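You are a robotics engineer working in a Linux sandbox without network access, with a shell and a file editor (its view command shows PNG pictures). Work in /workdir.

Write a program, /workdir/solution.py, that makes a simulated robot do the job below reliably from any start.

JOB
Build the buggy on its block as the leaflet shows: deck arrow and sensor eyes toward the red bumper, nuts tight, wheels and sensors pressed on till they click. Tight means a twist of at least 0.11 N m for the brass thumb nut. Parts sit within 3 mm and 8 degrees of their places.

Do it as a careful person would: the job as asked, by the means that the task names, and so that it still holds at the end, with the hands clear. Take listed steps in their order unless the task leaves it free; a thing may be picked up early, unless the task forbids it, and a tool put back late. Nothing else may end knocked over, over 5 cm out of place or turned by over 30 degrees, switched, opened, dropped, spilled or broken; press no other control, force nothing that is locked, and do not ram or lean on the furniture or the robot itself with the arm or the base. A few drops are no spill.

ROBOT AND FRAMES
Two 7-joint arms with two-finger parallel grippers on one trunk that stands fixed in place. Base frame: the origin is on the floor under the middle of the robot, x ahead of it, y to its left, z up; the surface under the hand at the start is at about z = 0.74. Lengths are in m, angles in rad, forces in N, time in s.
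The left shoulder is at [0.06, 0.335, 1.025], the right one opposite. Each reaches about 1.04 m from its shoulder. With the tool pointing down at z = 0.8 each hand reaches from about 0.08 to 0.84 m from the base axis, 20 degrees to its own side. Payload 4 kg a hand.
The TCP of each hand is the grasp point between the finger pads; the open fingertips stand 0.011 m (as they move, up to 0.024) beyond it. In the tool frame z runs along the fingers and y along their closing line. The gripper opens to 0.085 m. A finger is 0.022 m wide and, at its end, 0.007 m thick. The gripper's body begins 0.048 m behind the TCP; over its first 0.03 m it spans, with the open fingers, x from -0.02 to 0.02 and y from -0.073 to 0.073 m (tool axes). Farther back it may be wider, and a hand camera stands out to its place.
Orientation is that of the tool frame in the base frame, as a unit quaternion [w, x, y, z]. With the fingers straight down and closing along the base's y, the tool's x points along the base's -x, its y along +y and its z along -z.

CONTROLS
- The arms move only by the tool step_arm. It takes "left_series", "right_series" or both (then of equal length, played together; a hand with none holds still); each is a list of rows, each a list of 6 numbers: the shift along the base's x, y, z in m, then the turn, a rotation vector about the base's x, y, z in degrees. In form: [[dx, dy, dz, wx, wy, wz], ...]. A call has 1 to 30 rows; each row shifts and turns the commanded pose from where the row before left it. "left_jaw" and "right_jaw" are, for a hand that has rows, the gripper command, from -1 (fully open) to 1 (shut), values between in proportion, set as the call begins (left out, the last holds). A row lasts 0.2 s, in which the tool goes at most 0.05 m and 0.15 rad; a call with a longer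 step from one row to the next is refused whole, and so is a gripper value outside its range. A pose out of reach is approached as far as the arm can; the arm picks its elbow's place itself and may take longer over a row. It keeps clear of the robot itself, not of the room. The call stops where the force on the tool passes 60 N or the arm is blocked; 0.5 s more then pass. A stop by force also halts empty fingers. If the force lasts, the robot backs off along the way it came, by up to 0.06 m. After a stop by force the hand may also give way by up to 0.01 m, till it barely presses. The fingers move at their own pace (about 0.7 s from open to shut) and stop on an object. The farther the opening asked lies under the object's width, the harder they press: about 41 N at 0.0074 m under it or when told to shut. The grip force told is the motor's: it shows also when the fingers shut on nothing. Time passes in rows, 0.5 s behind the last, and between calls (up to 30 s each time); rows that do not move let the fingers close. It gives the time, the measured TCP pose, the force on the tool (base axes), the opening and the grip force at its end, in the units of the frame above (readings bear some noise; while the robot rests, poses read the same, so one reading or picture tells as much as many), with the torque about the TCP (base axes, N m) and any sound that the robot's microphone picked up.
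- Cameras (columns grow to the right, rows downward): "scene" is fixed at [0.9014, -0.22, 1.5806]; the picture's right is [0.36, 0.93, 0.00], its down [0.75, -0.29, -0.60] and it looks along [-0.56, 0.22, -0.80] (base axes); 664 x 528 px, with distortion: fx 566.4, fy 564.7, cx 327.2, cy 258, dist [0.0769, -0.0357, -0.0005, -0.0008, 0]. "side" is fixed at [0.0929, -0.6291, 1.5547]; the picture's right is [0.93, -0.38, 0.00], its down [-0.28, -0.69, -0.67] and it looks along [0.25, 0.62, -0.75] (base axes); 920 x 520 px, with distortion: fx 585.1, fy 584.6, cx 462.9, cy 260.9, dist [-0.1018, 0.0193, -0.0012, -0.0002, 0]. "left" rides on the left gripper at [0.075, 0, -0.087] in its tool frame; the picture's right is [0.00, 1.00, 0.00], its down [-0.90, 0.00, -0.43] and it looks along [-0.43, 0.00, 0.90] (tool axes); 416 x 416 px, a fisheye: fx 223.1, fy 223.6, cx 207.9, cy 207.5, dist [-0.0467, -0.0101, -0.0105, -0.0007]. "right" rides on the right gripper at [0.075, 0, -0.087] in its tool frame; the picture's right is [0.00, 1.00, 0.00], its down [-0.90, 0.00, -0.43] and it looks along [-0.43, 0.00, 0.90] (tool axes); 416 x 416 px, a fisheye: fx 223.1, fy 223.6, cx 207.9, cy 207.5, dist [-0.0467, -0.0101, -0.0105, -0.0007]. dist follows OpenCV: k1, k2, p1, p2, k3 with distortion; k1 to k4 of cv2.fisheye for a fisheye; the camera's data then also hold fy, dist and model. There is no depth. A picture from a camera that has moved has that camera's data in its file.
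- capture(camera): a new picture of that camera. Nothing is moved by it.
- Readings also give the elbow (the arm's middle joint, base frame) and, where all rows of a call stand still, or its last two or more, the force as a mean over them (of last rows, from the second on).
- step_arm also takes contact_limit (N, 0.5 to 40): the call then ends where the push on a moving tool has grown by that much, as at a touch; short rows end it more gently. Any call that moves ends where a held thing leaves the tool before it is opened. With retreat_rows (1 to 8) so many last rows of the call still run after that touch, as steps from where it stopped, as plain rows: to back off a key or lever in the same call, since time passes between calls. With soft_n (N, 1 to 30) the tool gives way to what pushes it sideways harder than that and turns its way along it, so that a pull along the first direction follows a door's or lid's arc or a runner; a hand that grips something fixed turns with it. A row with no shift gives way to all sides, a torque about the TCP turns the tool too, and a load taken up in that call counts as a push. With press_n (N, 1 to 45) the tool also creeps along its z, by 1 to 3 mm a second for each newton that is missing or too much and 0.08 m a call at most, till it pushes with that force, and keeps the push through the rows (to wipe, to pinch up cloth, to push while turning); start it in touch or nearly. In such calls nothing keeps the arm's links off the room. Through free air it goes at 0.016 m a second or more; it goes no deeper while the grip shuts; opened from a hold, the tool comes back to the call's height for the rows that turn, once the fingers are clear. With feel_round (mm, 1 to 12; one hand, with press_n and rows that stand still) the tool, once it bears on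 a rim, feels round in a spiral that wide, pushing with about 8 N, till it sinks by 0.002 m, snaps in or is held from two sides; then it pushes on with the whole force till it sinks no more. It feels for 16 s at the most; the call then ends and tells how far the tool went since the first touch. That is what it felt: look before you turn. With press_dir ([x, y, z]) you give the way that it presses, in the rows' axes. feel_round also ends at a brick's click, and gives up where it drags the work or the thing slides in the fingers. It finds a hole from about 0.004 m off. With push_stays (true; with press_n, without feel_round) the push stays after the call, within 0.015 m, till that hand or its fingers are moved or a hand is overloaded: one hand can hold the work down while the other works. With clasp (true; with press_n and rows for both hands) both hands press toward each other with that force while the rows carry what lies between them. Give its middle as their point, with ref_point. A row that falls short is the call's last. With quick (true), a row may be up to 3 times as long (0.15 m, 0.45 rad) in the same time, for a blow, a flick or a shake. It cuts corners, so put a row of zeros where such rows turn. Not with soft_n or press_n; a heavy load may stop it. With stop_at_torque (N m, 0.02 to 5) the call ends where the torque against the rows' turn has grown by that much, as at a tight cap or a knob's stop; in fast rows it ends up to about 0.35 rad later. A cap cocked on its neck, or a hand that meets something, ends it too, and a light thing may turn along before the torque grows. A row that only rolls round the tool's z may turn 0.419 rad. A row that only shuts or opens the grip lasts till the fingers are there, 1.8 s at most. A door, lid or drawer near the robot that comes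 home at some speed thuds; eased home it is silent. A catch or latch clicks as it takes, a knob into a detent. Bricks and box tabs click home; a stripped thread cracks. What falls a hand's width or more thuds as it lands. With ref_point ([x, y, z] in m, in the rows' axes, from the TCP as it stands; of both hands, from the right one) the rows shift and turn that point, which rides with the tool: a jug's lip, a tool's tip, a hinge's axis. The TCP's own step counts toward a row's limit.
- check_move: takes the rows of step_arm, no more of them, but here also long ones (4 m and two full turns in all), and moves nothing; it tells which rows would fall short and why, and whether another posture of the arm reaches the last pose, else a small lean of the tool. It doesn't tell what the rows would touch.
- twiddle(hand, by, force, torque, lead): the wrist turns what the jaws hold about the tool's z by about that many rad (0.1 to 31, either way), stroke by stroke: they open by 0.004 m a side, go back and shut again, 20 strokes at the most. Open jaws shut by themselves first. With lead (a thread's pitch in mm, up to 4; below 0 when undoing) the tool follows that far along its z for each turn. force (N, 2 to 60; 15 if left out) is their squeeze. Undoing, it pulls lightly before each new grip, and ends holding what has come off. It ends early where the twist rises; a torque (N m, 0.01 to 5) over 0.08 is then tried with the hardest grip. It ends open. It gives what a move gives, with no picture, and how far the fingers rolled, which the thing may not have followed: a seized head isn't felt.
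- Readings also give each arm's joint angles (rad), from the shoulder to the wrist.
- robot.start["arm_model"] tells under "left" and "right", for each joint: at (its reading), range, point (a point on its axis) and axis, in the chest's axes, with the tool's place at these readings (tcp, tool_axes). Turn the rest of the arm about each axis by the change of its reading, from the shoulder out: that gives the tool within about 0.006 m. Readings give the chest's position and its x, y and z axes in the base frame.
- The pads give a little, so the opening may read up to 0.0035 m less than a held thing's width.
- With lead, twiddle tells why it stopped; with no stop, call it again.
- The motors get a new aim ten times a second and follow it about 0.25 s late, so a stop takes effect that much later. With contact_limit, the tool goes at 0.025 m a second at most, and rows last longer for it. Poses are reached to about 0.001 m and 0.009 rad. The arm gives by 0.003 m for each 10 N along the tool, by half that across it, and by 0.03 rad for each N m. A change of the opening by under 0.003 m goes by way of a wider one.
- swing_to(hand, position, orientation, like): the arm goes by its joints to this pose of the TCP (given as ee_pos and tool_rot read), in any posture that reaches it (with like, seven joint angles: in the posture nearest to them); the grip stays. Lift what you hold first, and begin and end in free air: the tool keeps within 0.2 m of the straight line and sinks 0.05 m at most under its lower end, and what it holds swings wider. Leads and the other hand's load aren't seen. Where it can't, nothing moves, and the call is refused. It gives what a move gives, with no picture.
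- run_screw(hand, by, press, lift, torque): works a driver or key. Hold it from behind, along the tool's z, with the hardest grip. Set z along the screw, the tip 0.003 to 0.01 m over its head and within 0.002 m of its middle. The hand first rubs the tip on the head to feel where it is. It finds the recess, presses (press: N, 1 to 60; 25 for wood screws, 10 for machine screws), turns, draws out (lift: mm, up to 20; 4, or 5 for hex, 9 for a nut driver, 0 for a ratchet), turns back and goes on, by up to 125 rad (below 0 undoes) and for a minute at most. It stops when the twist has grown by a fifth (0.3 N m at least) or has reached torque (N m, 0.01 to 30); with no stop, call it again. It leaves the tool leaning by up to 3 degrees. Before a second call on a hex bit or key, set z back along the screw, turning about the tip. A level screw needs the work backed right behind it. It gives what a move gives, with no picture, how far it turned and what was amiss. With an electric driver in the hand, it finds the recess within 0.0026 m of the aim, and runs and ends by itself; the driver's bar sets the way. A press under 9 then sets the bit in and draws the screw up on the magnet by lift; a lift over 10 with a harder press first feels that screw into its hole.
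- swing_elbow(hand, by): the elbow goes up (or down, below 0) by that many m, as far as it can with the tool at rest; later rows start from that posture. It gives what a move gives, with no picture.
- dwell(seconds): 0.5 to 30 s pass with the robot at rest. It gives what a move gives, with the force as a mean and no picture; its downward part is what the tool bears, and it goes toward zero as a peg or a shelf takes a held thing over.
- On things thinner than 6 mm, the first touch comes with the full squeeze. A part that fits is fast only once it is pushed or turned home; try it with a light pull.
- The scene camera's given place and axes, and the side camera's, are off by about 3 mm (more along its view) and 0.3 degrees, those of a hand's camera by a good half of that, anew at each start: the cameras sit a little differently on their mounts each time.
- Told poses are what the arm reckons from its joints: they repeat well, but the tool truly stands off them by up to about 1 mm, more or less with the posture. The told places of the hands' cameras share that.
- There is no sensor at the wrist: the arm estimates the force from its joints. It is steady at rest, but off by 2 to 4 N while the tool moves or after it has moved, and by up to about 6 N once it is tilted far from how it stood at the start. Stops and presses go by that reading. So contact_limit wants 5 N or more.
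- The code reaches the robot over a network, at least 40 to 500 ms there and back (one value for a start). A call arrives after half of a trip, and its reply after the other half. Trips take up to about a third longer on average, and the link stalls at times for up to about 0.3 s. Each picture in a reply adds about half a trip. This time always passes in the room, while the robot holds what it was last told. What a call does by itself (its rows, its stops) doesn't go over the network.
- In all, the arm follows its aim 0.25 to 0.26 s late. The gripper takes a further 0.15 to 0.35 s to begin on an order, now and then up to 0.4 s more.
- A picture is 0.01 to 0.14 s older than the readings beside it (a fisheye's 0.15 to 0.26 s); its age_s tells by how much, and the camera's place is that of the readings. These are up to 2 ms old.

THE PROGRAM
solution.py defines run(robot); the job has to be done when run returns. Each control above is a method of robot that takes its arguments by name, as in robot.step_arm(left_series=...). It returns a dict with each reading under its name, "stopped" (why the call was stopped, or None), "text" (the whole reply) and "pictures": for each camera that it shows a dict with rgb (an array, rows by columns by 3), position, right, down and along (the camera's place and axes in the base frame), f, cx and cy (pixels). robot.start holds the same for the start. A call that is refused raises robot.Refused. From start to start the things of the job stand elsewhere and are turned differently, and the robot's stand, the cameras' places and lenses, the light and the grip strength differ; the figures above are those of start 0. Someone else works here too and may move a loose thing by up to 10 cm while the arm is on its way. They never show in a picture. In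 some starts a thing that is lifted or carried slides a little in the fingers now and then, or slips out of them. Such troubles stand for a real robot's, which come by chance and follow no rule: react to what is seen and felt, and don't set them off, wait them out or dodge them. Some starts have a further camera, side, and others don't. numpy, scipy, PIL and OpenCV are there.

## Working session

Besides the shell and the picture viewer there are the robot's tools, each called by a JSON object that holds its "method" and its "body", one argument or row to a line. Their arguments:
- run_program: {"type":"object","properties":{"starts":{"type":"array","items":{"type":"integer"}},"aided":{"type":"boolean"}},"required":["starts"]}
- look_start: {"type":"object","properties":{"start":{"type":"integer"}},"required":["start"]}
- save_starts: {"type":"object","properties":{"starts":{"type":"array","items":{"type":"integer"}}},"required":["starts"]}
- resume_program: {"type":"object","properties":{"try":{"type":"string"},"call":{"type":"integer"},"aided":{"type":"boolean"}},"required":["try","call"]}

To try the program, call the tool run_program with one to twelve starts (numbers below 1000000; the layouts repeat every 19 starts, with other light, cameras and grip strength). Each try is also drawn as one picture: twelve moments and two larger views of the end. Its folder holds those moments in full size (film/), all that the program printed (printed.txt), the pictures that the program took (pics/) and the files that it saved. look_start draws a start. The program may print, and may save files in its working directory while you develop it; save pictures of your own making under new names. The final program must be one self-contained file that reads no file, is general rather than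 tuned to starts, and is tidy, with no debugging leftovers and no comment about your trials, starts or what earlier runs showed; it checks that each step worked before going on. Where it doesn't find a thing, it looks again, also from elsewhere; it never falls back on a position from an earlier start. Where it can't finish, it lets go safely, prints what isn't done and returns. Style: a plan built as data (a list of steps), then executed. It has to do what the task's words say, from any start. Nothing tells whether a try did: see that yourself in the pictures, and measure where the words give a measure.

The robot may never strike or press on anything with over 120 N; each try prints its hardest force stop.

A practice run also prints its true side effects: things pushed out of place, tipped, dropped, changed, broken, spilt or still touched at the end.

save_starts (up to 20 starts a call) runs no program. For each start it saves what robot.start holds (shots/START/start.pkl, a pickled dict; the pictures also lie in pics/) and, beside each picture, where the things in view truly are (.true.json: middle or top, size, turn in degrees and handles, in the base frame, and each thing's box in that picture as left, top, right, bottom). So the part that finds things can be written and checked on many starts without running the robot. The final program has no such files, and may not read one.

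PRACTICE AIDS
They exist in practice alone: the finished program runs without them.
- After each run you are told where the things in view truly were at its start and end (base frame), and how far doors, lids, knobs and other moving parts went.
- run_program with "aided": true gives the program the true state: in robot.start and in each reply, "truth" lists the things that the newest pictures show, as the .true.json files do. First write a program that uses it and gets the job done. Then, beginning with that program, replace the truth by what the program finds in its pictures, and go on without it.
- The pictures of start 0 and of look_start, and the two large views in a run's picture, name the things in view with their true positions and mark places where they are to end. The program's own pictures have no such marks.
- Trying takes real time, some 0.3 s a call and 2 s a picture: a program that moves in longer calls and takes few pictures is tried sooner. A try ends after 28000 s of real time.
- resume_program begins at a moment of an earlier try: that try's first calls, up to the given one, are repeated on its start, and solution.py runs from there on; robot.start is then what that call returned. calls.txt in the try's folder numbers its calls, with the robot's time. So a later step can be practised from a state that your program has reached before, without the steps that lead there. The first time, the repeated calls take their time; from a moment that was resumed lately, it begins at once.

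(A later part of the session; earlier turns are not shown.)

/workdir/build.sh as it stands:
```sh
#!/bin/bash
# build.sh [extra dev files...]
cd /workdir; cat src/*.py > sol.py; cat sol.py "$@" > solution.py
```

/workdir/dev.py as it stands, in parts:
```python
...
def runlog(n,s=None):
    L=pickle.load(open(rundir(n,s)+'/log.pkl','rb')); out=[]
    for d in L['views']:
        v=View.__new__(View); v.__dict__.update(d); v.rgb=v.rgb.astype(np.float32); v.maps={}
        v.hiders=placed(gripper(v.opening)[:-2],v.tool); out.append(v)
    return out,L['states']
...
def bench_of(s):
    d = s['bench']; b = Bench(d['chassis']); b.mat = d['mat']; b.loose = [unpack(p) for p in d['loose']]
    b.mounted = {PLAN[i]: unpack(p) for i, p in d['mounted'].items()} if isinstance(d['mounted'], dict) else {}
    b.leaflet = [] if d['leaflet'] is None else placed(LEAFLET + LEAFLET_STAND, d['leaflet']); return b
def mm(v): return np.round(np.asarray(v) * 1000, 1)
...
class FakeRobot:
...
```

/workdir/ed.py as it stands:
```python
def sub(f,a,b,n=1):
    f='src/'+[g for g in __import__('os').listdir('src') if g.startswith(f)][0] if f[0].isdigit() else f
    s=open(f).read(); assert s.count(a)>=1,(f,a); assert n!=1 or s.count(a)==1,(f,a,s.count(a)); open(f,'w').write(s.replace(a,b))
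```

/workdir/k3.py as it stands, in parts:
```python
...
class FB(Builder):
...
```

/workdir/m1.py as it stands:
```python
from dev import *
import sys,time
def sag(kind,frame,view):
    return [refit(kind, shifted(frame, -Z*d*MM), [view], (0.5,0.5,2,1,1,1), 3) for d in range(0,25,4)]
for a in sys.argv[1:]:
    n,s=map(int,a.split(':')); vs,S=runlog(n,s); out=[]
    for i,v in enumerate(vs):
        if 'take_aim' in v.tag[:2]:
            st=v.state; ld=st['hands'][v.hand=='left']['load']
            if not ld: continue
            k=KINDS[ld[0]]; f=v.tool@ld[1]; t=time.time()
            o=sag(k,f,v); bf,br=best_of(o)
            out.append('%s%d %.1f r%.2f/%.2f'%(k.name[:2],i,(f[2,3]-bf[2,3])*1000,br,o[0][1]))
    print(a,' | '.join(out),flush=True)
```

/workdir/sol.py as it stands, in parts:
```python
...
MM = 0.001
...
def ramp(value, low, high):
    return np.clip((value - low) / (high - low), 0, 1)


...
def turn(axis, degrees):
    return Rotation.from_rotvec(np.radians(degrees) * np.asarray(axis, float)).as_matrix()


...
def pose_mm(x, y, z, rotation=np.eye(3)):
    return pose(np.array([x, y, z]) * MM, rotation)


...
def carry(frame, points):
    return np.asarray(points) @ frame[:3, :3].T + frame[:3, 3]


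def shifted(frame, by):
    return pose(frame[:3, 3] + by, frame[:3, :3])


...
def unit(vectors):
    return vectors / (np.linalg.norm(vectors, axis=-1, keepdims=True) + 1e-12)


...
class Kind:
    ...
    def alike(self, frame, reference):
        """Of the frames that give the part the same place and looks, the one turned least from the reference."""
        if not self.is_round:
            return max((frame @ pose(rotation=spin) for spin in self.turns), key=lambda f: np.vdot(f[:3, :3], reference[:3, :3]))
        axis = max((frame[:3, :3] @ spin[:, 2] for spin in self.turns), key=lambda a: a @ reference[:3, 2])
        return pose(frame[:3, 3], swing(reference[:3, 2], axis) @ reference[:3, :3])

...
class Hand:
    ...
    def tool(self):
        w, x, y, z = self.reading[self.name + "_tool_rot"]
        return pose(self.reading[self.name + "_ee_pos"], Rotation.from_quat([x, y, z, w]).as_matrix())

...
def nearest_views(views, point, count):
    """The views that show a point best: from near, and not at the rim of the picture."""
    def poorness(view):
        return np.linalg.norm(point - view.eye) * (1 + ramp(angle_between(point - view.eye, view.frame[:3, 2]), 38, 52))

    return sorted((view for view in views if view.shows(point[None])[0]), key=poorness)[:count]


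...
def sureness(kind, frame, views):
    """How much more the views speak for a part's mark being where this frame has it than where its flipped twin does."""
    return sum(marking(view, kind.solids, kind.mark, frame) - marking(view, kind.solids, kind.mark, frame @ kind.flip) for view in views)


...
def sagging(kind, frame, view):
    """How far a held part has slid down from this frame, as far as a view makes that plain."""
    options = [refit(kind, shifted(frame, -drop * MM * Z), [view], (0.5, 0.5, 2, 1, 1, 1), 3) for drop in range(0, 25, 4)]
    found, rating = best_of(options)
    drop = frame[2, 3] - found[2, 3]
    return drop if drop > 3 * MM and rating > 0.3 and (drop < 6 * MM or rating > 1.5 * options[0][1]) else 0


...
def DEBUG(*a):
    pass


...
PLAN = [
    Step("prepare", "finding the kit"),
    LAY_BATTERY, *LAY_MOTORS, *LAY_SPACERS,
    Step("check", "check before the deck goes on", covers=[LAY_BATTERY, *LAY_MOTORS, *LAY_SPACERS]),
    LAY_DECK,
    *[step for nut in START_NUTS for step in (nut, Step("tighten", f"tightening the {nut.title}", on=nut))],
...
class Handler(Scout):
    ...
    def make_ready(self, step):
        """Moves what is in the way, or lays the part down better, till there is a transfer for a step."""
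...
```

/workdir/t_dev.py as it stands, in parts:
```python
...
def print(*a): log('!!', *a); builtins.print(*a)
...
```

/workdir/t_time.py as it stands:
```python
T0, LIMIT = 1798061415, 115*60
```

```bash
cd /workdir && python3 - <<'EOF'
from ed import sub
sub('40','''    drop = frame[2, 3] - found[2, 3]
    return drop if drop > 3 * MM and rating > 0.3 and (drop < 6 * MM or rating > 1.5 * options[0][1]) else 0
''','''    drop, sight = frame[2, 3] - found[2, 3], unit(view.eye - carry(frame, kind.middle))
    plain = drop * np.hypot(*sight[:2]) > 1.8 * MM and rating > 0.3 and (drop < 6 * MM or rating > 1.5 * options[0][1])
    return drop if plain and drop > 3 * MM else 0
''')
sub('60','''        frame = kind.alike(frame, planned)
        DEBUG("hover''','''        sight = unit(views[0].eye - part.middle)    # a nearly level line of sight tells little about the distance
        frame = shifted(kind.alike(frame, planned), sight * [1, 1, 0] * (sight @ (planned - frame)[:3, 3]) * ramp(sight[2], 0.5, 0.3))
        DEBUG("hover''')
sub('10','''    width: float
    cost: float


def pinches(point, closing, width, reaches, cost=0.0, tilts=range(0, 360, 15)):''','''    width: float
    cost: float
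    firm: bool          # whether it will do to put the part into its seat


def pinches(point, closing, width, reaches, tilts=range(0, 360, 15), firm=True):''')
sub('10','''width * MM, cost + extra))''','''width * MM, cost, firm))''')
sub('10','''for depth, aside, extra in reaches''','''for depth, aside, cost in reaches''')
sub('10','''         pinches((0, 0, 0), Y, 16, [(2.5, 0, 0), (1, 0, 1.5), (2.5, 5, 1.5), (2.5, 8, 3)]), topples=[turn(Y, 30)]),
''','''         pinches((0, 0, 0), Y, 16, NUT_REACHES, (0, 180))
         + pinches((0, 0, 0), Y, 16, NUT_REACHES, [tilt for tilt in range(0, 360, 15) if tilt % 180], firm=False),
         topples=[turn(Y, 30)]),
''')
sub('10','''
KINDS = {''','''NUT_REACHES = [(2.5, 0, 0), (1, 0, 1.5), (2.5, 5, 1.5), (2.5, 8, 3)]

KINDS = {''')
sub('10','''(6, 0, 1), (6, 6, 2)]),
''','''(6, 0, 1), (6, 6, 2)])
         + pinches((24, 0, 0), Z, 19.4, [(6, 0, 2), (2, 0, 3)], (0, -15, 15, -30, 30), firm=False),
''')
sub('10','''[(4, 4, 3), (2, 4, 3.5)])]''','''[(4, 4, 3), (2, 4, 3.5)], firm=False)]''')
sub('60','''A wheel is for the hand on its side; a nut is gripped straight.''','''A wheel is for the hand on its side.''')
sub('60','''if step.kind != "nut" or np.allclose(grip.tool[:2, 2:], 0)]''','''if grip.firm]''')
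sub('50','''    place: np.ndarray
    cost''','''    place: np.ndarray
    entry: np.ndarray   # the last stretch of the way to the place
    cost''')
sub('50','pick, place, bound)','pick, place, entry, bound)')
sub('60','''            onward = [shifted(end, 0.06 * Z) for end in (pick, place)] + [place]
''','''            before = shifted(place, -1.2 * transfer.entry)
            onward = [shifted(pick, 0.07 * Z), shifted(before, 0.07 * Z), before, place]
''')
sub('45','pose_mm(-18, 0, 53), 9,','pose_mm(-18, 0, 51.5), 9,')
EOF
./build.sh; cat > m10.py <<'EOF'
from k3 import *
import sol
vs,S=runlog(18,28); print([t for t in S if '23' in t])
st=S['s23++']; B=FB(FakeRobot(9),PLAN); B.bench=b=bench_of(st); B.out=[]
print([(p.kind.name,mm(p.middle)) for p in b.loose])
t=time.time(); tr=B.make_ready(PLAN[23]); print(B.out,tr.hand.name,tr.cost,time.time()-t)
EOF
timeout 500 python3 m10.py;  python3 m1.py 18:29 18:30 | tr '|' '\n' | grep wh | tr '\n' ' '; python3 - <<'EOF'
from dev import *
for s,i in ((29,186),(29,198),(30,161),(34,None),(36,None)):
    vs,S=runlog(18,s)
    for j,v in enumerate(vs):
        if (j==i or i is None) and 'take_aim' in v.tag[:2]:
            ld=v.state['hands'][v.hand=='left']['load']; k=KINDS[ld[0]]
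            if k.name in('wheel','deck','scanner'): print(s,j,k.name,round(sagging(k,v.tool@ld[1],v)*1000,1), k.mark and round(sureness(k,v.tool@ld[1],[v])),end=' | ')
vs,S=runlog(18,35)
for j in (131,132,143,146):
    v=vs[j]; ld=v.state['hands'][v.hand=='left']['load']; k=KINDS[ld[0]]; print('35',j,round(sureness(k,v.tool@ld[1],[v])),end=' | ')
b=bench_of(S['s1'])
for p in b.loose:
    if p.kind.mark:
        W=[v for v in vs if v.n<=S['s1']['n']]
        print('\n',p.kind.name,mm(p.middle),p.frame[:3,2].round(1),[round(sureness(p.kind,p.frame,[v])) for v in nearest_views(W,p.middle,7)],end='')
EOF
```

```text
['s23', 's23+', 'r23', 's23++', 'r23+', 's23+++', 'r23++', 's23++++', 'r23+++', 's23+++++']
[('sonar', array([ 320.4, -144.1,  752.2])), ('wheel', array([611.5, 112.5, 778.2])), ('scanner', array([356.1,  32.4, 767. ]))]
[] left 4.630735381911824 1.3531475067138672
 wh159 -0.6 r0.26/0.26   wh163 -0.5 r0.58/0.58   wh164 -0.1 r0.58/0.58   wh169 -1.3 r0.40/0.40   wh186 3.8 r0.54/0.54   wh187 0.6 r0.58/0.58   wh198 4.7 r0.55/0.55   wh199 0.4 r0.52/0.52   wh136 0.2 r0.26/0.26   wh139 -0.6 r0.57/0.57   wh150 -1.1 r0.32/0.32   wh161 4.3 r0.61/0.61   wh162 -0.2 r0.66/0.66   wh171 7.6 r0.55/0.55  29 186 wheel 0 0 | 29 198 wheel 0 0 | 30 161 wheel 0 0 | 34 87 deck 5.9 None | 34 88 deck 0 None | 34 96 deck 0 None | 34 121 wheel 0 30 | 34 125 wheel 0 1 | 34 130 wheel 0 10 | 34 133 wheel 0 28 | 34 151 scanner 0 314 | 36 70 deck 0 None | 36 92 wheel 0 30 | 36 98 wheel 10.2 -17 | 36 104 wheel 0 27 | 36 109 wheel 0 8 | 36 112 wheel 0 27 | 36 120 scanner 5.4 443 | 35 131 -26 | 35 132 -26 | 35 143 30 | 35 146 -17 | 
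 wheel [ 561.6 -448.2  778.1] [ 1. -0.  0.] [1, 0, 30, 0, 30, 0, 0]
 battery [316.1 187.7 755. ] [-0.   0.1  1. ] [10, 15, 1, 13, 10, 8, 16]
 wheel [ 561.7 -353.5  778.2] [ 1.  0. -0.] [0, 0, 0, 30, 0, 0, 0]
 wheel [561.3 111.6 778.2] [ 1.  0. -0.] [0, 30, 13, 0, 30, 19, 12]
 scanner [532.  188.1 758.9] [-0. -0.  1.] [603, 387, 677, 677, 223, 298, 654]
 wheel [558.9  17.1 778.1] [-1. -0. -0.] [-17, -20, 0, 0, -30, 0, 0]
 sonar [ 333.  -241.7  765.5] [ 0.6 -0.8 -0.1] [15, 16, 9, 2, 5, 7, 10]
```

```bash
cd /workdir && ls && wc -l src/*.py solution.py && cat build.sh devbuild.sh t_main.py
```

```text
b1.pkl
b1.py
b2.py
bench2.pkl
bench4.pkl
bench5.pkl
build.sh
bundle.py
c1.py
c2.py
c3.py
c4.py
c5.py
c6.py
c7.py
c8.py
c9.py
cal.pkl
d1.py
d2.py
d3.py
dev.py
devbuild.sh
e1.py
e10.py
e11.py
e12.py
e13.py
e14.py
e15.py
e2.py
e3.py
e4.py
e5.py
e6.py
e7.py
e8.py
e9.py
ed.py
ex2.py
ex_base.py
f1.py
f2.py
f3.py
f4.py
f5.py
fake.py
g1.py
h1.py
h10.py
h11.py
h12.py
h2.py
h3.py
h4.py
h5.py
h6.py
h7.py
h8.py
h9.py
h9a.txt
h9b.txt
hubs.pkl
k1.py
k2.py
k3.py
k3a.txt
k3b.txt
k4.py
k5.py
lib0.py
m1.py
m10.py
m1a.txt
m1b.txt
m2.py
m3.py
m4.py
m5.py
m6.py
m7.py
m8.py
m9.py
mat5.pkl
old
pics
resume.py
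runs
seg.sh
shots
show.sh
sol.py
solution.py
src
start0
t_dev.py
t_main.py
t_state.py
t_survey.py
t_time.py
v
   234 src/00_geometry.py
   223 src/10_models.py
   288 src/20_vision.py
   196 src/30_hand.py
   299 src/40_bench.py
    43 src/45_steps.py
   209 src/50_planning.py
   546 src/60_builder.py
  2038 solution.py
  4076 total
#!/bin/bash
# build.sh [extra dev files...]
cd /workdir; cat src/*.py > sol.py; cat sol.py "$@" > solution.py
#!/bin/bash
# devbuild.sh LIMIT_MINUTES [extras]
cd /workdir; echo "T0, LIMIT = $(date +%s), $1*60" > t_time.py; shift; ./build.sh t_dev.py t_time.py "$@"; python -c "import solution" && date
INJECT = [(0.4193, 0.1874, 1.0802), (0.3752, 0.0253, 1.0094), (0.4366, 0.1445, 1.0609), (0.4259, 0.1734, 1.0716)]

DROPS = [[1, 3, 7, 14, 21, 26], [2, 6, 12, 22, 23, 27], [4, 8, 16, 21, 24, 26], [5, 9, 11, 18, 23, 27]]
def main(B):
    here = np.array(B.hands[0].robot.start['left_ee_pos']); d = np.linalg.norm(np.array(INJECT) - here, axis=1)
    todo = set(DROPS[d.argmin()]) if d.min() < 2e-4 else set()
    rng = np.random.default_rng(int(here.sum() * 1e5))
    print('drops', sorted(todo))
    old = Hand.play
    def play(h, rows, opening=None, **o):
        names = [f.function for f in inspect.stack(0)[1:7]]
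        i = PLAN.index(B.to_do[0]) if B.to_do else -1
        if h.load and i in todo and 'travel' in names and 'fetch' in names and 'pick' not in names and 'set_down' not in names:
            todo.discard(i); k = int(rng.integers(1, len(rows) - 2)); load = h.load
            old(h, rows[:k]); log('!! INJECT drop', load.kind.name, k, len(rows), mm(carry(h.tool, load.middle)))
            h.load = None; old(h, [STILL], min(h.opening + 8 * MM, 0.085)); old(h, [STILL] * 2); h.load = load
            return old(h, [STILL], 0)
        return old(h, rows, opening, **o)
    Hand.play = play
    while B.to_do:
        B.build()
        if B.to_do:
            step = B.to_do[0]; print('SKIP', step.title); B.failures.clear()
            if step.action == 'prepare' or step is LAY_DECK: break
            B.done |= {s for s in PLAN if step in (s, s.on)}
            for s in PLAN: s.covers = [c for c in s.covers if step not in (c, c.on)]
            try: B.recover()
            except Trouble as e: print(e)
    B.stand_back()
TRIES = 5
```

```bash
cd /workdir && cat src/00_geometry.py src/10_models.py
```

```text
"""Builds the robot buggy on its block, in the order of its leaflet.

Every part is a small model of boxes and cylinders. The hand cameras find a part by its colour, then fit the
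model's edges to the picture. The same models serve to plan grips that touch nothing else.
Lengths are in metres; the models are written in millimetres. Poses are 4 x 4 matrices.
"""
import re
from collections import Counter
from contextlib import contextmanager, nullcontext
from copy import copy
from dataclasses import dataclass, field
from functools import cached_property, lru_cache, partial
from itertools import product

import cv2
import numpy as np
from scipy.optimize import least_squares
from scipy.spatial import ConvexHull
from scipy.spatial.transform import Rotation

MM = 0.001
X, Y, Z = np.eye(3)


# ---------------------------------------------------------------- geometry

def ramp(value, low, high):
    return np.clip((value - low) / (high - low), 0, 1)


def wrapped(degrees):
    return (degrees + 180) % 360 - 180


def turn(axis, degrees):
    return Rotation.from_rotvec(np.radians(degrees) * np.asarray(axis, float)).as_matrix()


def pose(position=(0, 0, 0), rotation=np.eye(3)):
    result = np.eye(4)
    result[:3, :3], result[:3, 3] = rotation, position
    return result


def pose_mm(x, y, z, rotation=np.eye(3)):
    return pose(np.array([x, y, z]) * MM, rotation)


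def inverse(frame):
    return pose(-frame[:3, :3].T @ frame[:3, 3], frame[:3, :3].T)


def carry(frame, points):
    return np.asarray(points) @ frame[:3, :3].T + frame[:3, 3]


def shifted(frame, by):
    return pose(frame[:3, 3] + by, frame[:3, :3])


def backed(tool, by):
    """The tool drawn back along its fingers."""
    return shifted(tool, -by * tool[:3, 2])


def unit(vectors):
    return vectors / (np.linalg.norm(vectors, axis=-1, keepdims=True) + 1e-12)


def rotvec(rotation):
    return Rotation.from_matrix(rotation).as_rotvec()


def swing(start, end):
    """The least rotation that takes one direction to another."""
    axis = np.cross(start, end)
    if np.linalg.norm(axis) < 1e-9:
        axis = np.cross(start, X if abs(start[0]) < 0.9 else Y)
    return turn(unit(axis), angle_between(start, end))


def angle_between(a, b):
    return np.degrees(np.arctan2(np.linalg.norm(np.cross(a, b)), np.dot(a, b)))


def nudged(frame, step):
    """The frame shifted by step[:3] and turned about its own origin by step[3:], in the outer axes."""
    return pose(frame[:3, 3] + step[:3], Rotation.from_rotvec(step[3:]).as_matrix() @ frame[:3, :3])


def difference(frame, reference):
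    """The step that nudges the reference onto the frame."""
    return np.r_[frame[:3, 3] - reference[:3, 3], rotvec(frame[:3, :3] @ reference[:3, :3].T)]


def distance(a, b):
    return np.linalg.norm(a[:3, 3] - b[:3, 3])


def within(frame, reference, millimetres, degrees):
    off = difference(frame, reference)
    return np.linalg.norm(off[:3]) < millimetres * MM and np.degrees(np.linalg.norm(off[3:])) < degrees


def yaw_of(rotation):
    return np.degrees(np.arctan2(rotation[1, 0], rotation[0, 0]))


@lru_cache(maxsize=None)
def surface(half, is_round, spacing):
    ticks = [np.linspace(-h, h, int(2 * h / spacing) + 2) for h in half]
    points = np.stack(np.meshgrid(*ticks, indexing="ij"), -1).reshape(-1, 3)
    points = points[(np.abs(points) > np.array(half) - 1e-9).any(1)]
    if is_round:
        points[:, :2] = unit(points[:, :2]) * np.abs(points[:, :2]).max(1, keepdims=True)
    return points


@dataclass(eq=False)
class Solid:
    """A box, or a cylinder along its own z. Vague solids hide and obstruct, but their edges aren't fitted."""
    frame: np.ndarray
    half: np.ndarray
    is_round: bool
    colour: str = ""
    vague: bool = False

    def moved(self, frame):
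        return Solid(frame @ self.frame, self.half, self.is_round, self.colour, self.vague)

    def grown(self, margin):
        return Solid(self.frame, self.half + margin, self.is_round, self.colour, self.vague)

    def hit(self, eye, rays):
        """How far each ray from the eye goes till it meets the solid (inf for never), and which face it meets."""
        start = (eye - self.frame[:3, 3]) @ self.frame[:3, :3]
        rays = rays @ self.frame[:3, :3] + 1e-12
        a, b = (-self.half - start) / rays, (self.half - start) / rays
        near, far = np.minimum(a, b), np.maximum(a, b)
        if self.is_round:
            square = (rays[:, :2] ** 2).sum(1)
            middle = -(rays[:, :2] @ start[:2]) / square
            reach = middle ** 2 - (start[:2] @ start[:2] - self.half[0] ** 2) / square
            root = np.sqrt(np.abs(reach)) * np.sign(reach)
            near[:, :2], far[:, :2] = (middle - root)[:, None], (middle + root)[:, None]
        entry = near.max(1)
        return np.where((entry < far.min(1)) & (entry > 0), entry, np.inf), near.argmax(1)

    def gap(self, points):
        """Each point's distance from the solid, below zero inside."""
        local = np.abs((points - self.frame[:3, 3]) @ self.frame[:3, :3])
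        if self.is_round:
            over = np.stack([np.hypot(local[:, 0], local[:, 1]), local[:, 2]], 1) - self.half[1:]
        else:
            over = local - self.half
        return np.linalg.norm(np.maximum(over, 0), axis=1) + np.minimum(over.max(1), 0)

    def corners(self):
        if self.is_round:
            angles = np.linspace(0, 2 * np.pi, 24, endpoint=False)
            section = np.stack([np.cos(angles), np.sin(angles)], 1)
        else:
            section = np.array([[1, 1], [1, -1], [-1, -1], [-1, 1]])
        return carry(self.frame, np.array([(*s, end) for end in (-1, 1) for s in section]) * self.half)

    def skin(self, spacing):
        """Points all over the surface."""
        return carry(self.frame, surface(tuple(self.half), self.is_round, spacing))

    def edges(self, eye, spacing):
        """Points on the edges, and on a cylinder's outline as the eye sees it, with their tangents."""
        points, tangents = [], []

        def line(middle, axis):
            length = self.half[axis] - min(3 * MM, 0.2 * self.half[axis])
            if length > 0.5 * MM:
                along = np.linspace(-length, length, int(2 * length / spacing) + 2)
                points.append(middle + along[:, None] * np.eye(3)[axis])
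                tangents.append(np.tile(np.eye(3)[axis], (len(along), 1)))

        if self.is_round:
            radius = self.half[0]
            angles = np.linspace(0, 2 * np.pi, max(12, int(2 * np.pi * radius / spacing)), endpoint=False)
            ring = np.stack([np.cos(angles), np.sin(angles), 0 * angles], 1)
            for end in (-1, 1):
                points.append(ring * radius + end * self.half[2] * Z)
                tangents.append(np.cross(Z, ring))
            local = (eye - self.frame[:3, 3]) @ self.frame[:3, :3]
            off_axis = np.hypot(*local[:2])
            if off_axis > radius:
                for side in (-1, 1):
                    at = np.arctan2(local[1], local[0]) + side * np.arccos(radius / off_axis)
                    line(radius * np.array([np.cos(at), np.sin(at), 0]), 2)
        else:
            for axis in range(3):
                for signs in ((1, 1), (1, -1), (-1, 1), (-1, -1)):
                    line(np.insert(signs, axis, 0) * self.half, axis)
        return carry(self.frame, np.vstack(points)), np.vstack(tangents) @ self.frame[:3, :3].T


def box(x, y, z, colour="", vague=False):
    """A box from its three ranges in millimetres."""
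    ranges = np.array([x, y, z], float) * MM
    return Solid(pose(ranges.mean(1)), np.abs(ranges[:, 1] - ranges[:, 0]) / 2, False, colour, vague)


def rod(diameter, span, colour="", at=(0, 0, 0), axis=Z, vague=False):
    """A cylinder that covers a span along an axis through a point, in millimetres."""
    middle = (np.array(at) + np.mean(span) * axis) * MM
    half = np.array([diameter, diameter, abs(span[1] - span[0])]) * MM / 2
    return Solid(pose(middle, swing(Z, axis)), half, True, colour, vague)


def placed(solids, frame):
    return [solid.moved(frame) for solid in solids]


def corners(solids):
    return np.vstack([solid.corners() for solid in solids])


def first_hit(solids, eye, rays):
    """For each ray the distance to the nearest solid, its index (-1 for none) and its face."""
    depth, index, face = np.full(len(rays), np.inf), np.full(len(rays), -1), np.zeros(len(rays), int)
    for i, solid in enumerate(solids):
        way, radius = solid.frame[:3, 3] - eye, np.linalg.norm(solid.half)
        aimed = np.flatnonzero((rays @ way) ** 2 > way @ way - radius ** 2)
        if len(aimed):
            entry, side = solid.hit(eye, rays[aimed])
            nearer = entry < depth[aimed]
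            depth[aimed[nearer]], index[aimed[nearer]], face[aimed[nearer]] = entry[nearer], i, side[nearer]
    return depth, index, face


# ---------------------------------------------------------------- the kit, in its own frames

SIDES = (1, -1)
STUDS = [(86 * a, 36 * b) for a in SIDES for b in SIDES]

# Chassis and deck: x toward the red bumper, z up, the origin in the middle of the plate's top.
CHASSIS = [
    box((-95.4, 95.4), (-52.6, 52.6), (-4, 0), "blue"),
    box((95.4, 100.2), (-29.2, 29.2), (-4, 6), "red"),
    *[box((-38, 38), (19.1 * b, 22.1 * b), (0, 6.1), "black") for b in SIDES],
    *[box((34.8 * a, 38 * a), (-22.1, 22.1), (0, 6.1), "black") for a in SIDES],
    *[box((-76.5, 76.5), (y * b, (y + 2.9) * b), (0, 6.1), "black") for y in (27.7, 50.45) for b in SIDES],
    *[box(x, (27.7 * b, 53.35 * b), (0, 6.1), "black")
      for x in ((-76.5, -73.6), (-7.3, 7.3), (73.6, 76.5)) for b in SIDES],
    *[rod(4, (0, 31.5), "steel", (x, y, 0), vague=True) for x, y in STUDS],
]
DECK = [
    box((-96, 96), (-50, 50), (-4, 0), "orange"),
    box((-30.9, -5.1), (-12.9, 12.9), (0, 26), "black"),
    box((12, 60), (-22, 22), (2.5, 4.1), "green"),
    box((76.5, 80.1), (-5.55, 5.55), (0, 7.8), "black"),
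    rod(12.2, (26, 26.02), "bore", (-18, 0, 0)),
    *[rod(5.2, (0, 0.02), "bore", (x, y, 0)) for x, y in STUDS],
]
# Battery: its three boxes leave out the bevels; the label reads along x.
BATTERY = [
    box((-34, 34), (-15.3, 15.3), (-6.3, 6.3), "purple"),
    box((-30.8, 30.8), (-18.5, 18.5), (-6.3, 6.3), "purple"),
    box((-30.8, 30.8), (-15.3, 15.3), (-9.5, 9.5), "purple"),
    *[box((34 * a, 34.02 * a), (-15.3, 15.3), (-6.3, 6.3), "black") for a in SIDES],
    box((-20.2, 20.2), (-11.15, 11.15), (9.5, 9.52), "white"),
]
# Motor: x toward the gear end, the shaft along y.
MOTOR = [
    box((-4, 31.7), (-9.35, 9.35), (-9.8, 9.8), "yellow"),
    box((-2.8, 30.5), (-9.35, 9.35), (-11, 11), "yellow"),
    box((-14.5, -4), (-9, 9), (-10, 10), "yellow", vague=True),
    box((-32.5, -14.5), (-7.5, 7.5), (-10, 10), "steel", vague=True),
    rod(5, (9.35, 23.3), "white", (21.1, 0, 0), Y),
]
SPACER = [rod(12, (-11.5, 11.5), "white"), rod(4.8, (-11.52, 11.52), "bore")]
LIT_SPACER = SPACER + [rod(12, (11.5 * end, 11.51 * end), "bright") for end in SIDES]
NUT = [rod(15.5, (-5, 5), "brass"), rod(5.8, (-5.02, 5.02), "bore")]
# Wheel: z out of the hub's socket.
WHEEL = [
    rod(59.7, (-9.7, 9.7), "black"), rod(45, (-9.72, 9.72), "steel"),
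    rod(11.3, (9.7, 14), "steel"), rod(5.4, (14, 14.02), "bore"),
]
# Scanner and sonar: the origin where they come to rest on their sockets; the sonar's eyes look along x.
SCANNER = [
    rod(44, (0, 13), "black"), rod(42, (13, 28), "black"),
    rod(24.5, (28, 28.3), "red"), rod(11.5, (-9, 0), "black"),
]
SONAR = [
    box((-0.8, 0.8), (-22.4, 22.4), (2.5, 22.7), "navy"),
    *[rod(16, (0.8, 12), "steel", (0, 13 * b, 12.7), X) for b in SIDES],
    box((-1.25, 1.25), (-5, 5), (0, 2.5), "black", vague=True),
    box((-0.3, 0.3), (-4.2, 4.2), (-6.5, 0), "steel", vague=True),
]

# The mat has its origin in the middle of its top; the leaflet, in the middle of its lower edge.
MAT = [box((-340, 340), (-170, 170), (-8, 0), "green")]
BLOCK = pose_mm(0, 40, 27)
RAILS = [box((x, x + 10), (-49, 39), (0, 14), "wood") for x in (171, 281)]
HOLDERS = [
    box((-92, 92), (-7, 87), (0, 23), "wood"),
    *RAILS,
    box((265, 286.5), (-122, -104), (0, 15.5), "pink"),
    box((280, 287), (-129, -96.5), (15, 20), "pink"),
    rod(27, (0, 13), "wood", (-181, -112, 0)),
    *[rod(5, (0, 9), "wood", (x, -112, 0)) for x in (-112.5, -67.5, -22.5, 22.5)],
    *[box((x + 18 * a, x + 26 * a), (105, 127), (0, 8), "wood") for x in (-281, -186, 184, 279) for a in SIDES],
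    box((-329, -236), (-165, -148), (0, 0.1), "white"),
]
LEAFLET = placed([box((0, 297), (-210, 210), (-4, 0), "white")], pose_mm(0, 0, 6, turn(Y, -60)))
LEAFLET_STAND = [box((20, 190), (-210, 210), (0, 8), "white")]

DOWN = np.diag([-1.0, 1.0, -1.0])
FULL_OPENING = 0.085


def fingertip(opening):
    """How far beyond the TCP the fingers end; their linkage carries them forward as they shut."""
    return np.interp(opening, np.array([0, 21, 38, 50, 60, 70, 85]) * MM,
                     np.array([23.7, 23.7, 22.4, 20.6, 18.6, 16, 10.8]) * MM)


def gripper(opening):
    """The hand in the tool frame; the two pads come first."""
    w, tip = opening / 2 / MM, fingertip(opening) / MM
    fingers = [((-11, 11), (w, w + 7.3), (tip - 38, tip)),
               ((-9, 9), (w + 7, w + 13.5), (tip - 42, tip - 5.5)),
               ((-19.5, 19.5), (w, w + 16), (tip - 56, tip - 38)),
               ((-14, 14), (w + 14, w + 31), (tip - 64, tip - 42)),
               ((-14, 14), (w + 10, 64 + w / 4), (-92, tip - 62))]
    return [box(x, (y[0] * side, y[1] * side), z) for x, y, z in fingers for side in SIDES] + [
        box((-20, 20), (-40, 40), (-80, -48)),
        rod(86, (-160, -72)),
        box((45, 98), (-18, 18), (-122, -82)),
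        box((-48, 85), (-48, 48), (-330, -150))]


@lru_cache(maxsize=None)
def outline(opening):
    """The hand's outermost corners."""
    points = corners(gripper(opening))
    return points[ConvexHull(points).vertices]


@dataclass(eq=False)
class Grip:
    tool: np.ndarray    # the tool's pose in the part's frame
    width: float
    cost: float
    firm: bool          # whether it will do to put the part into its seat


def pinches(point, closing, width, reaches, tilts=range(0, 360, 15), firm=True):
    """Grips at a point of a part from all round a closing line, in millimetres.

    Each reach tells how far the fingertips pass the point, how far off their middle it lies, and what that costs.
    """
    result = []
    down = -X if closing[2] else -Z
    for line in (closing, -closing):
        upright = np.stack([np.cross(line, down), line, down], 1)
        for tilt in tilts:
            axes = upright @ turn(Y, tilt)
            for depth, aside, cost in reaches:
                for side in {aside, -aside}:
                    tcp = np.array(point) * MM + axes @ [side * MM, 0, depth * MM - fingertip(width * MM)]
                    result.append(Grip(pose(tcp, axes), width * MM, cost, firm))
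    return result


@dataclass(eq=False)
class Kind:
    name: str
    solids: list
    colours: tuple      # those that tell it from what lies around
    clues: list         # the colours by which it is sought, each with its height in mm over the ground
    turns: list         # the rotations that leave it the same
    rests: list         # the ways in which it can lie, the usual ones first
    grips: list
    usual: int = 1      # how many of the rests are usual
    topples: list = field(default_factory=list)     # ways to lay it down from which it falls into its usual rest
    guises: list = field(default_factory=list)      # further models with their colours, to know it by in some lights
    mark: Solid = None  # a small solid, which alone tells the part from itself flipped
    flip: np.ndarray = None

    @property
    def is_round(self):
        return len(self.turns) > 2

    @property
    def looks(self):
        return [(self.solids, self.colours), *self.guises]

    def alike(self, frame, reference):
        """Of the frames that give the part the same place and looks, the one turned least from the reference."""
        if not self.is_round:
            return max((frame @ pose(rotation=spin) for spin in self.turns), key=lambda f: np.vdot(f[:3, :3], reference[:3, :3]))
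        axis = max((frame[:3, :3] @ spin[:, 2] for spin in self.turns), key=lambda a: a @ reference[:3, 2])
        return pose(frame[:3, 3], swing(reference[:3, 2], axis) @ reference[:3, :3])

    def slant(self, rotation, other):
        """By how many degrees the part has to tip to get from one rotation to the other."""
        if self.is_round:
            return min(abs(angle_between(rotation[2], Z) - angle_between(other[2], spin[2])) for spin in self.turns[::len(ROUND)])
        return angle_between(rotation[2], other[2])

    def lies_flat(self, frame):
        return min(self.slant(frame[:3, :3], rest) for rest in self.rests) < 4

    @cached_property
    def skin(self):
        return np.vstack([solid.skin(max(1.5 * MM, self.size / 15)) for solid in self.solids])

    @cached_property
    def size(self):
        return np.linalg.norm(corners(self.solids) - self.middle, axis=1).max()

    @cached_property
    def middle(self):
        points = corners(self.solids)
        return (points.min(0) + points.max(0)) / 2


SAME = [np.eye(3)]
ROUND = [turn(Z, angle) for angle in range(0, 360, 15)]
ROUND_AND_OVER = ROUND + [spin @ turn(Y, 180) for spin in ROUND]
NUT_REACHES = [(2.5, 0, 0), (1, 0, 1.5), (2.5, 5, 1.5), (2.5, 8, 3)]

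KINDS = {kind.name: kind for kind in (
    Kind("battery", BATTERY, ("purple", "white", "black"), [("purple", 15)], SAME, [turn(X, a) for a in (0, 180, 90, -90)],
         pinches((0, 0, 0), Y, 37, [(0, 0, 0), (0, 12, 1.5), (-3, 0, 1.5)])
         + pinches((0, 0, 0), X, 68, [(0, 0, 1), (-3, 0, 2)]), mark=BATTERY[-1], flip=pose(rotation=turn(Z, 180))),
    Kind("motor", MOTOR, ("yellow", "white"), [("yellow", 14)], SAME, [turn(X, a) for a in (0, 180, 90, -110)],
         pinches((4, 0, 0), Y, 18.8, [(1, 0, 0), (-3.5, 0, 1)]) + pinches((12, 0, 0), Y, 18.8, [(-4.5, 0, 2)])
         + pinches((-0.4, 0, 0), X, 64.2, [(1, 0, 3), (-2, 0, 3.5)]) + pinches((4, 0, 0), Z, 22, [(1, 0, 3), (-3, 0, 3.5)]), usual=2),
    Kind("spacer", SPACER, ("white",), [("bright", 22), ("bright", 8)], ROUND_AND_OVER, [np.eye(3), turn(Y, 90)],
         pinches((0, 0, 6), Y, 12, [(8, 0, 0), (8, 4, 0.3), (3.5, 0, 1), (3.5, 4, 1.2), (3.5, 7.5, 2)]),
         guises=[(LIT_SPACER, ("bright",))]),
    Kind("deck", DECK, ("orange",), [("orange", 15)], SAME, SAME,
         [grip for line in (X, Y) for grip in pinches((-18, 0, 12), line, 26, [(7, 0, 0)], tilts=(0, -15, 15))]),
    Kind("nut", NUT, ("brass",), [("brass", 6)], ROUND_AND_OVER, [np.eye(3), turn(Y, 90)],
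         pinches((0, 0, 0), Y, 16, NUT_REACHES, (0, 180))
         + pinches((0, 0, 0), Y, 16, NUT_REACHES, [tilt for tilt in range(0, 360, 15) if tilt % 180], firm=False),
         topples=[turn(Y, 30)]),
    Kind("wheel", WHEEL, ("steel", "black"), [("steel", 18)], ROUND, [turn(Y, 90), np.eye(3), turn(Y, 180)],
         pinches((0, 0, 0), Y, 60, [(12, 0, 0), (12, 4, 0.5), (6, 0, 1), (6, 6, 2)])
         + pinches((24, 0, 0), Z, 19.4, [(6, 0, 2), (2, 0, 3)], (0, -15, 15, -30, 30), firm=False),
         mark=WHEEL[-1], flip=pose(rotation=turn(Y, 180))),
    Kind("scanner", SCANNER, ("red", "black"), [("red", 31), ("black", 22)], ROUND, [np.eye(3), turn(Y, 90), turn(Y, 180), turn(Y, 30)],
         pinches((0, 0, 10), Y, 44, [(7, 0, 0), (7, 5, 1), (3, 0, 1.5)]), mark=SCANNER[2], flip=pose_mm(0, 0, 28, turn(X, 180))),
    Kind("sonar", SONAR, ("navy", "steel"), [("navy", 9)], SAME, [turn(Y, 90), turn(Y, -90)],
         pinches((2, 0, 13), Y, 45, [(7, 0, 0), (4, 0, 0.5), (4, 5, 0.5), (2, 6, 1.5)], tilts=np.arange(-120, 121, 7.5))
         + pinches((8, 0, 13), Y, 43.5, [(4, 0, 2), (3, 6, 2), (1.5, 6, 3)], tilts=np.arange(-120, 121, 7.5))
         + [grip for b in SIDES for grip in pinches((2, 13 * b, 12.6), Z, 20.2, [(4, 4, 3), (2, 4, 3.5)], firm=False)],
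         usual=2, guises=[(SONAR, ("navy",))], mark=SONAR[3], flip=pose_mm(0, 0, 25.2, turn(X, 180))),
)}
```

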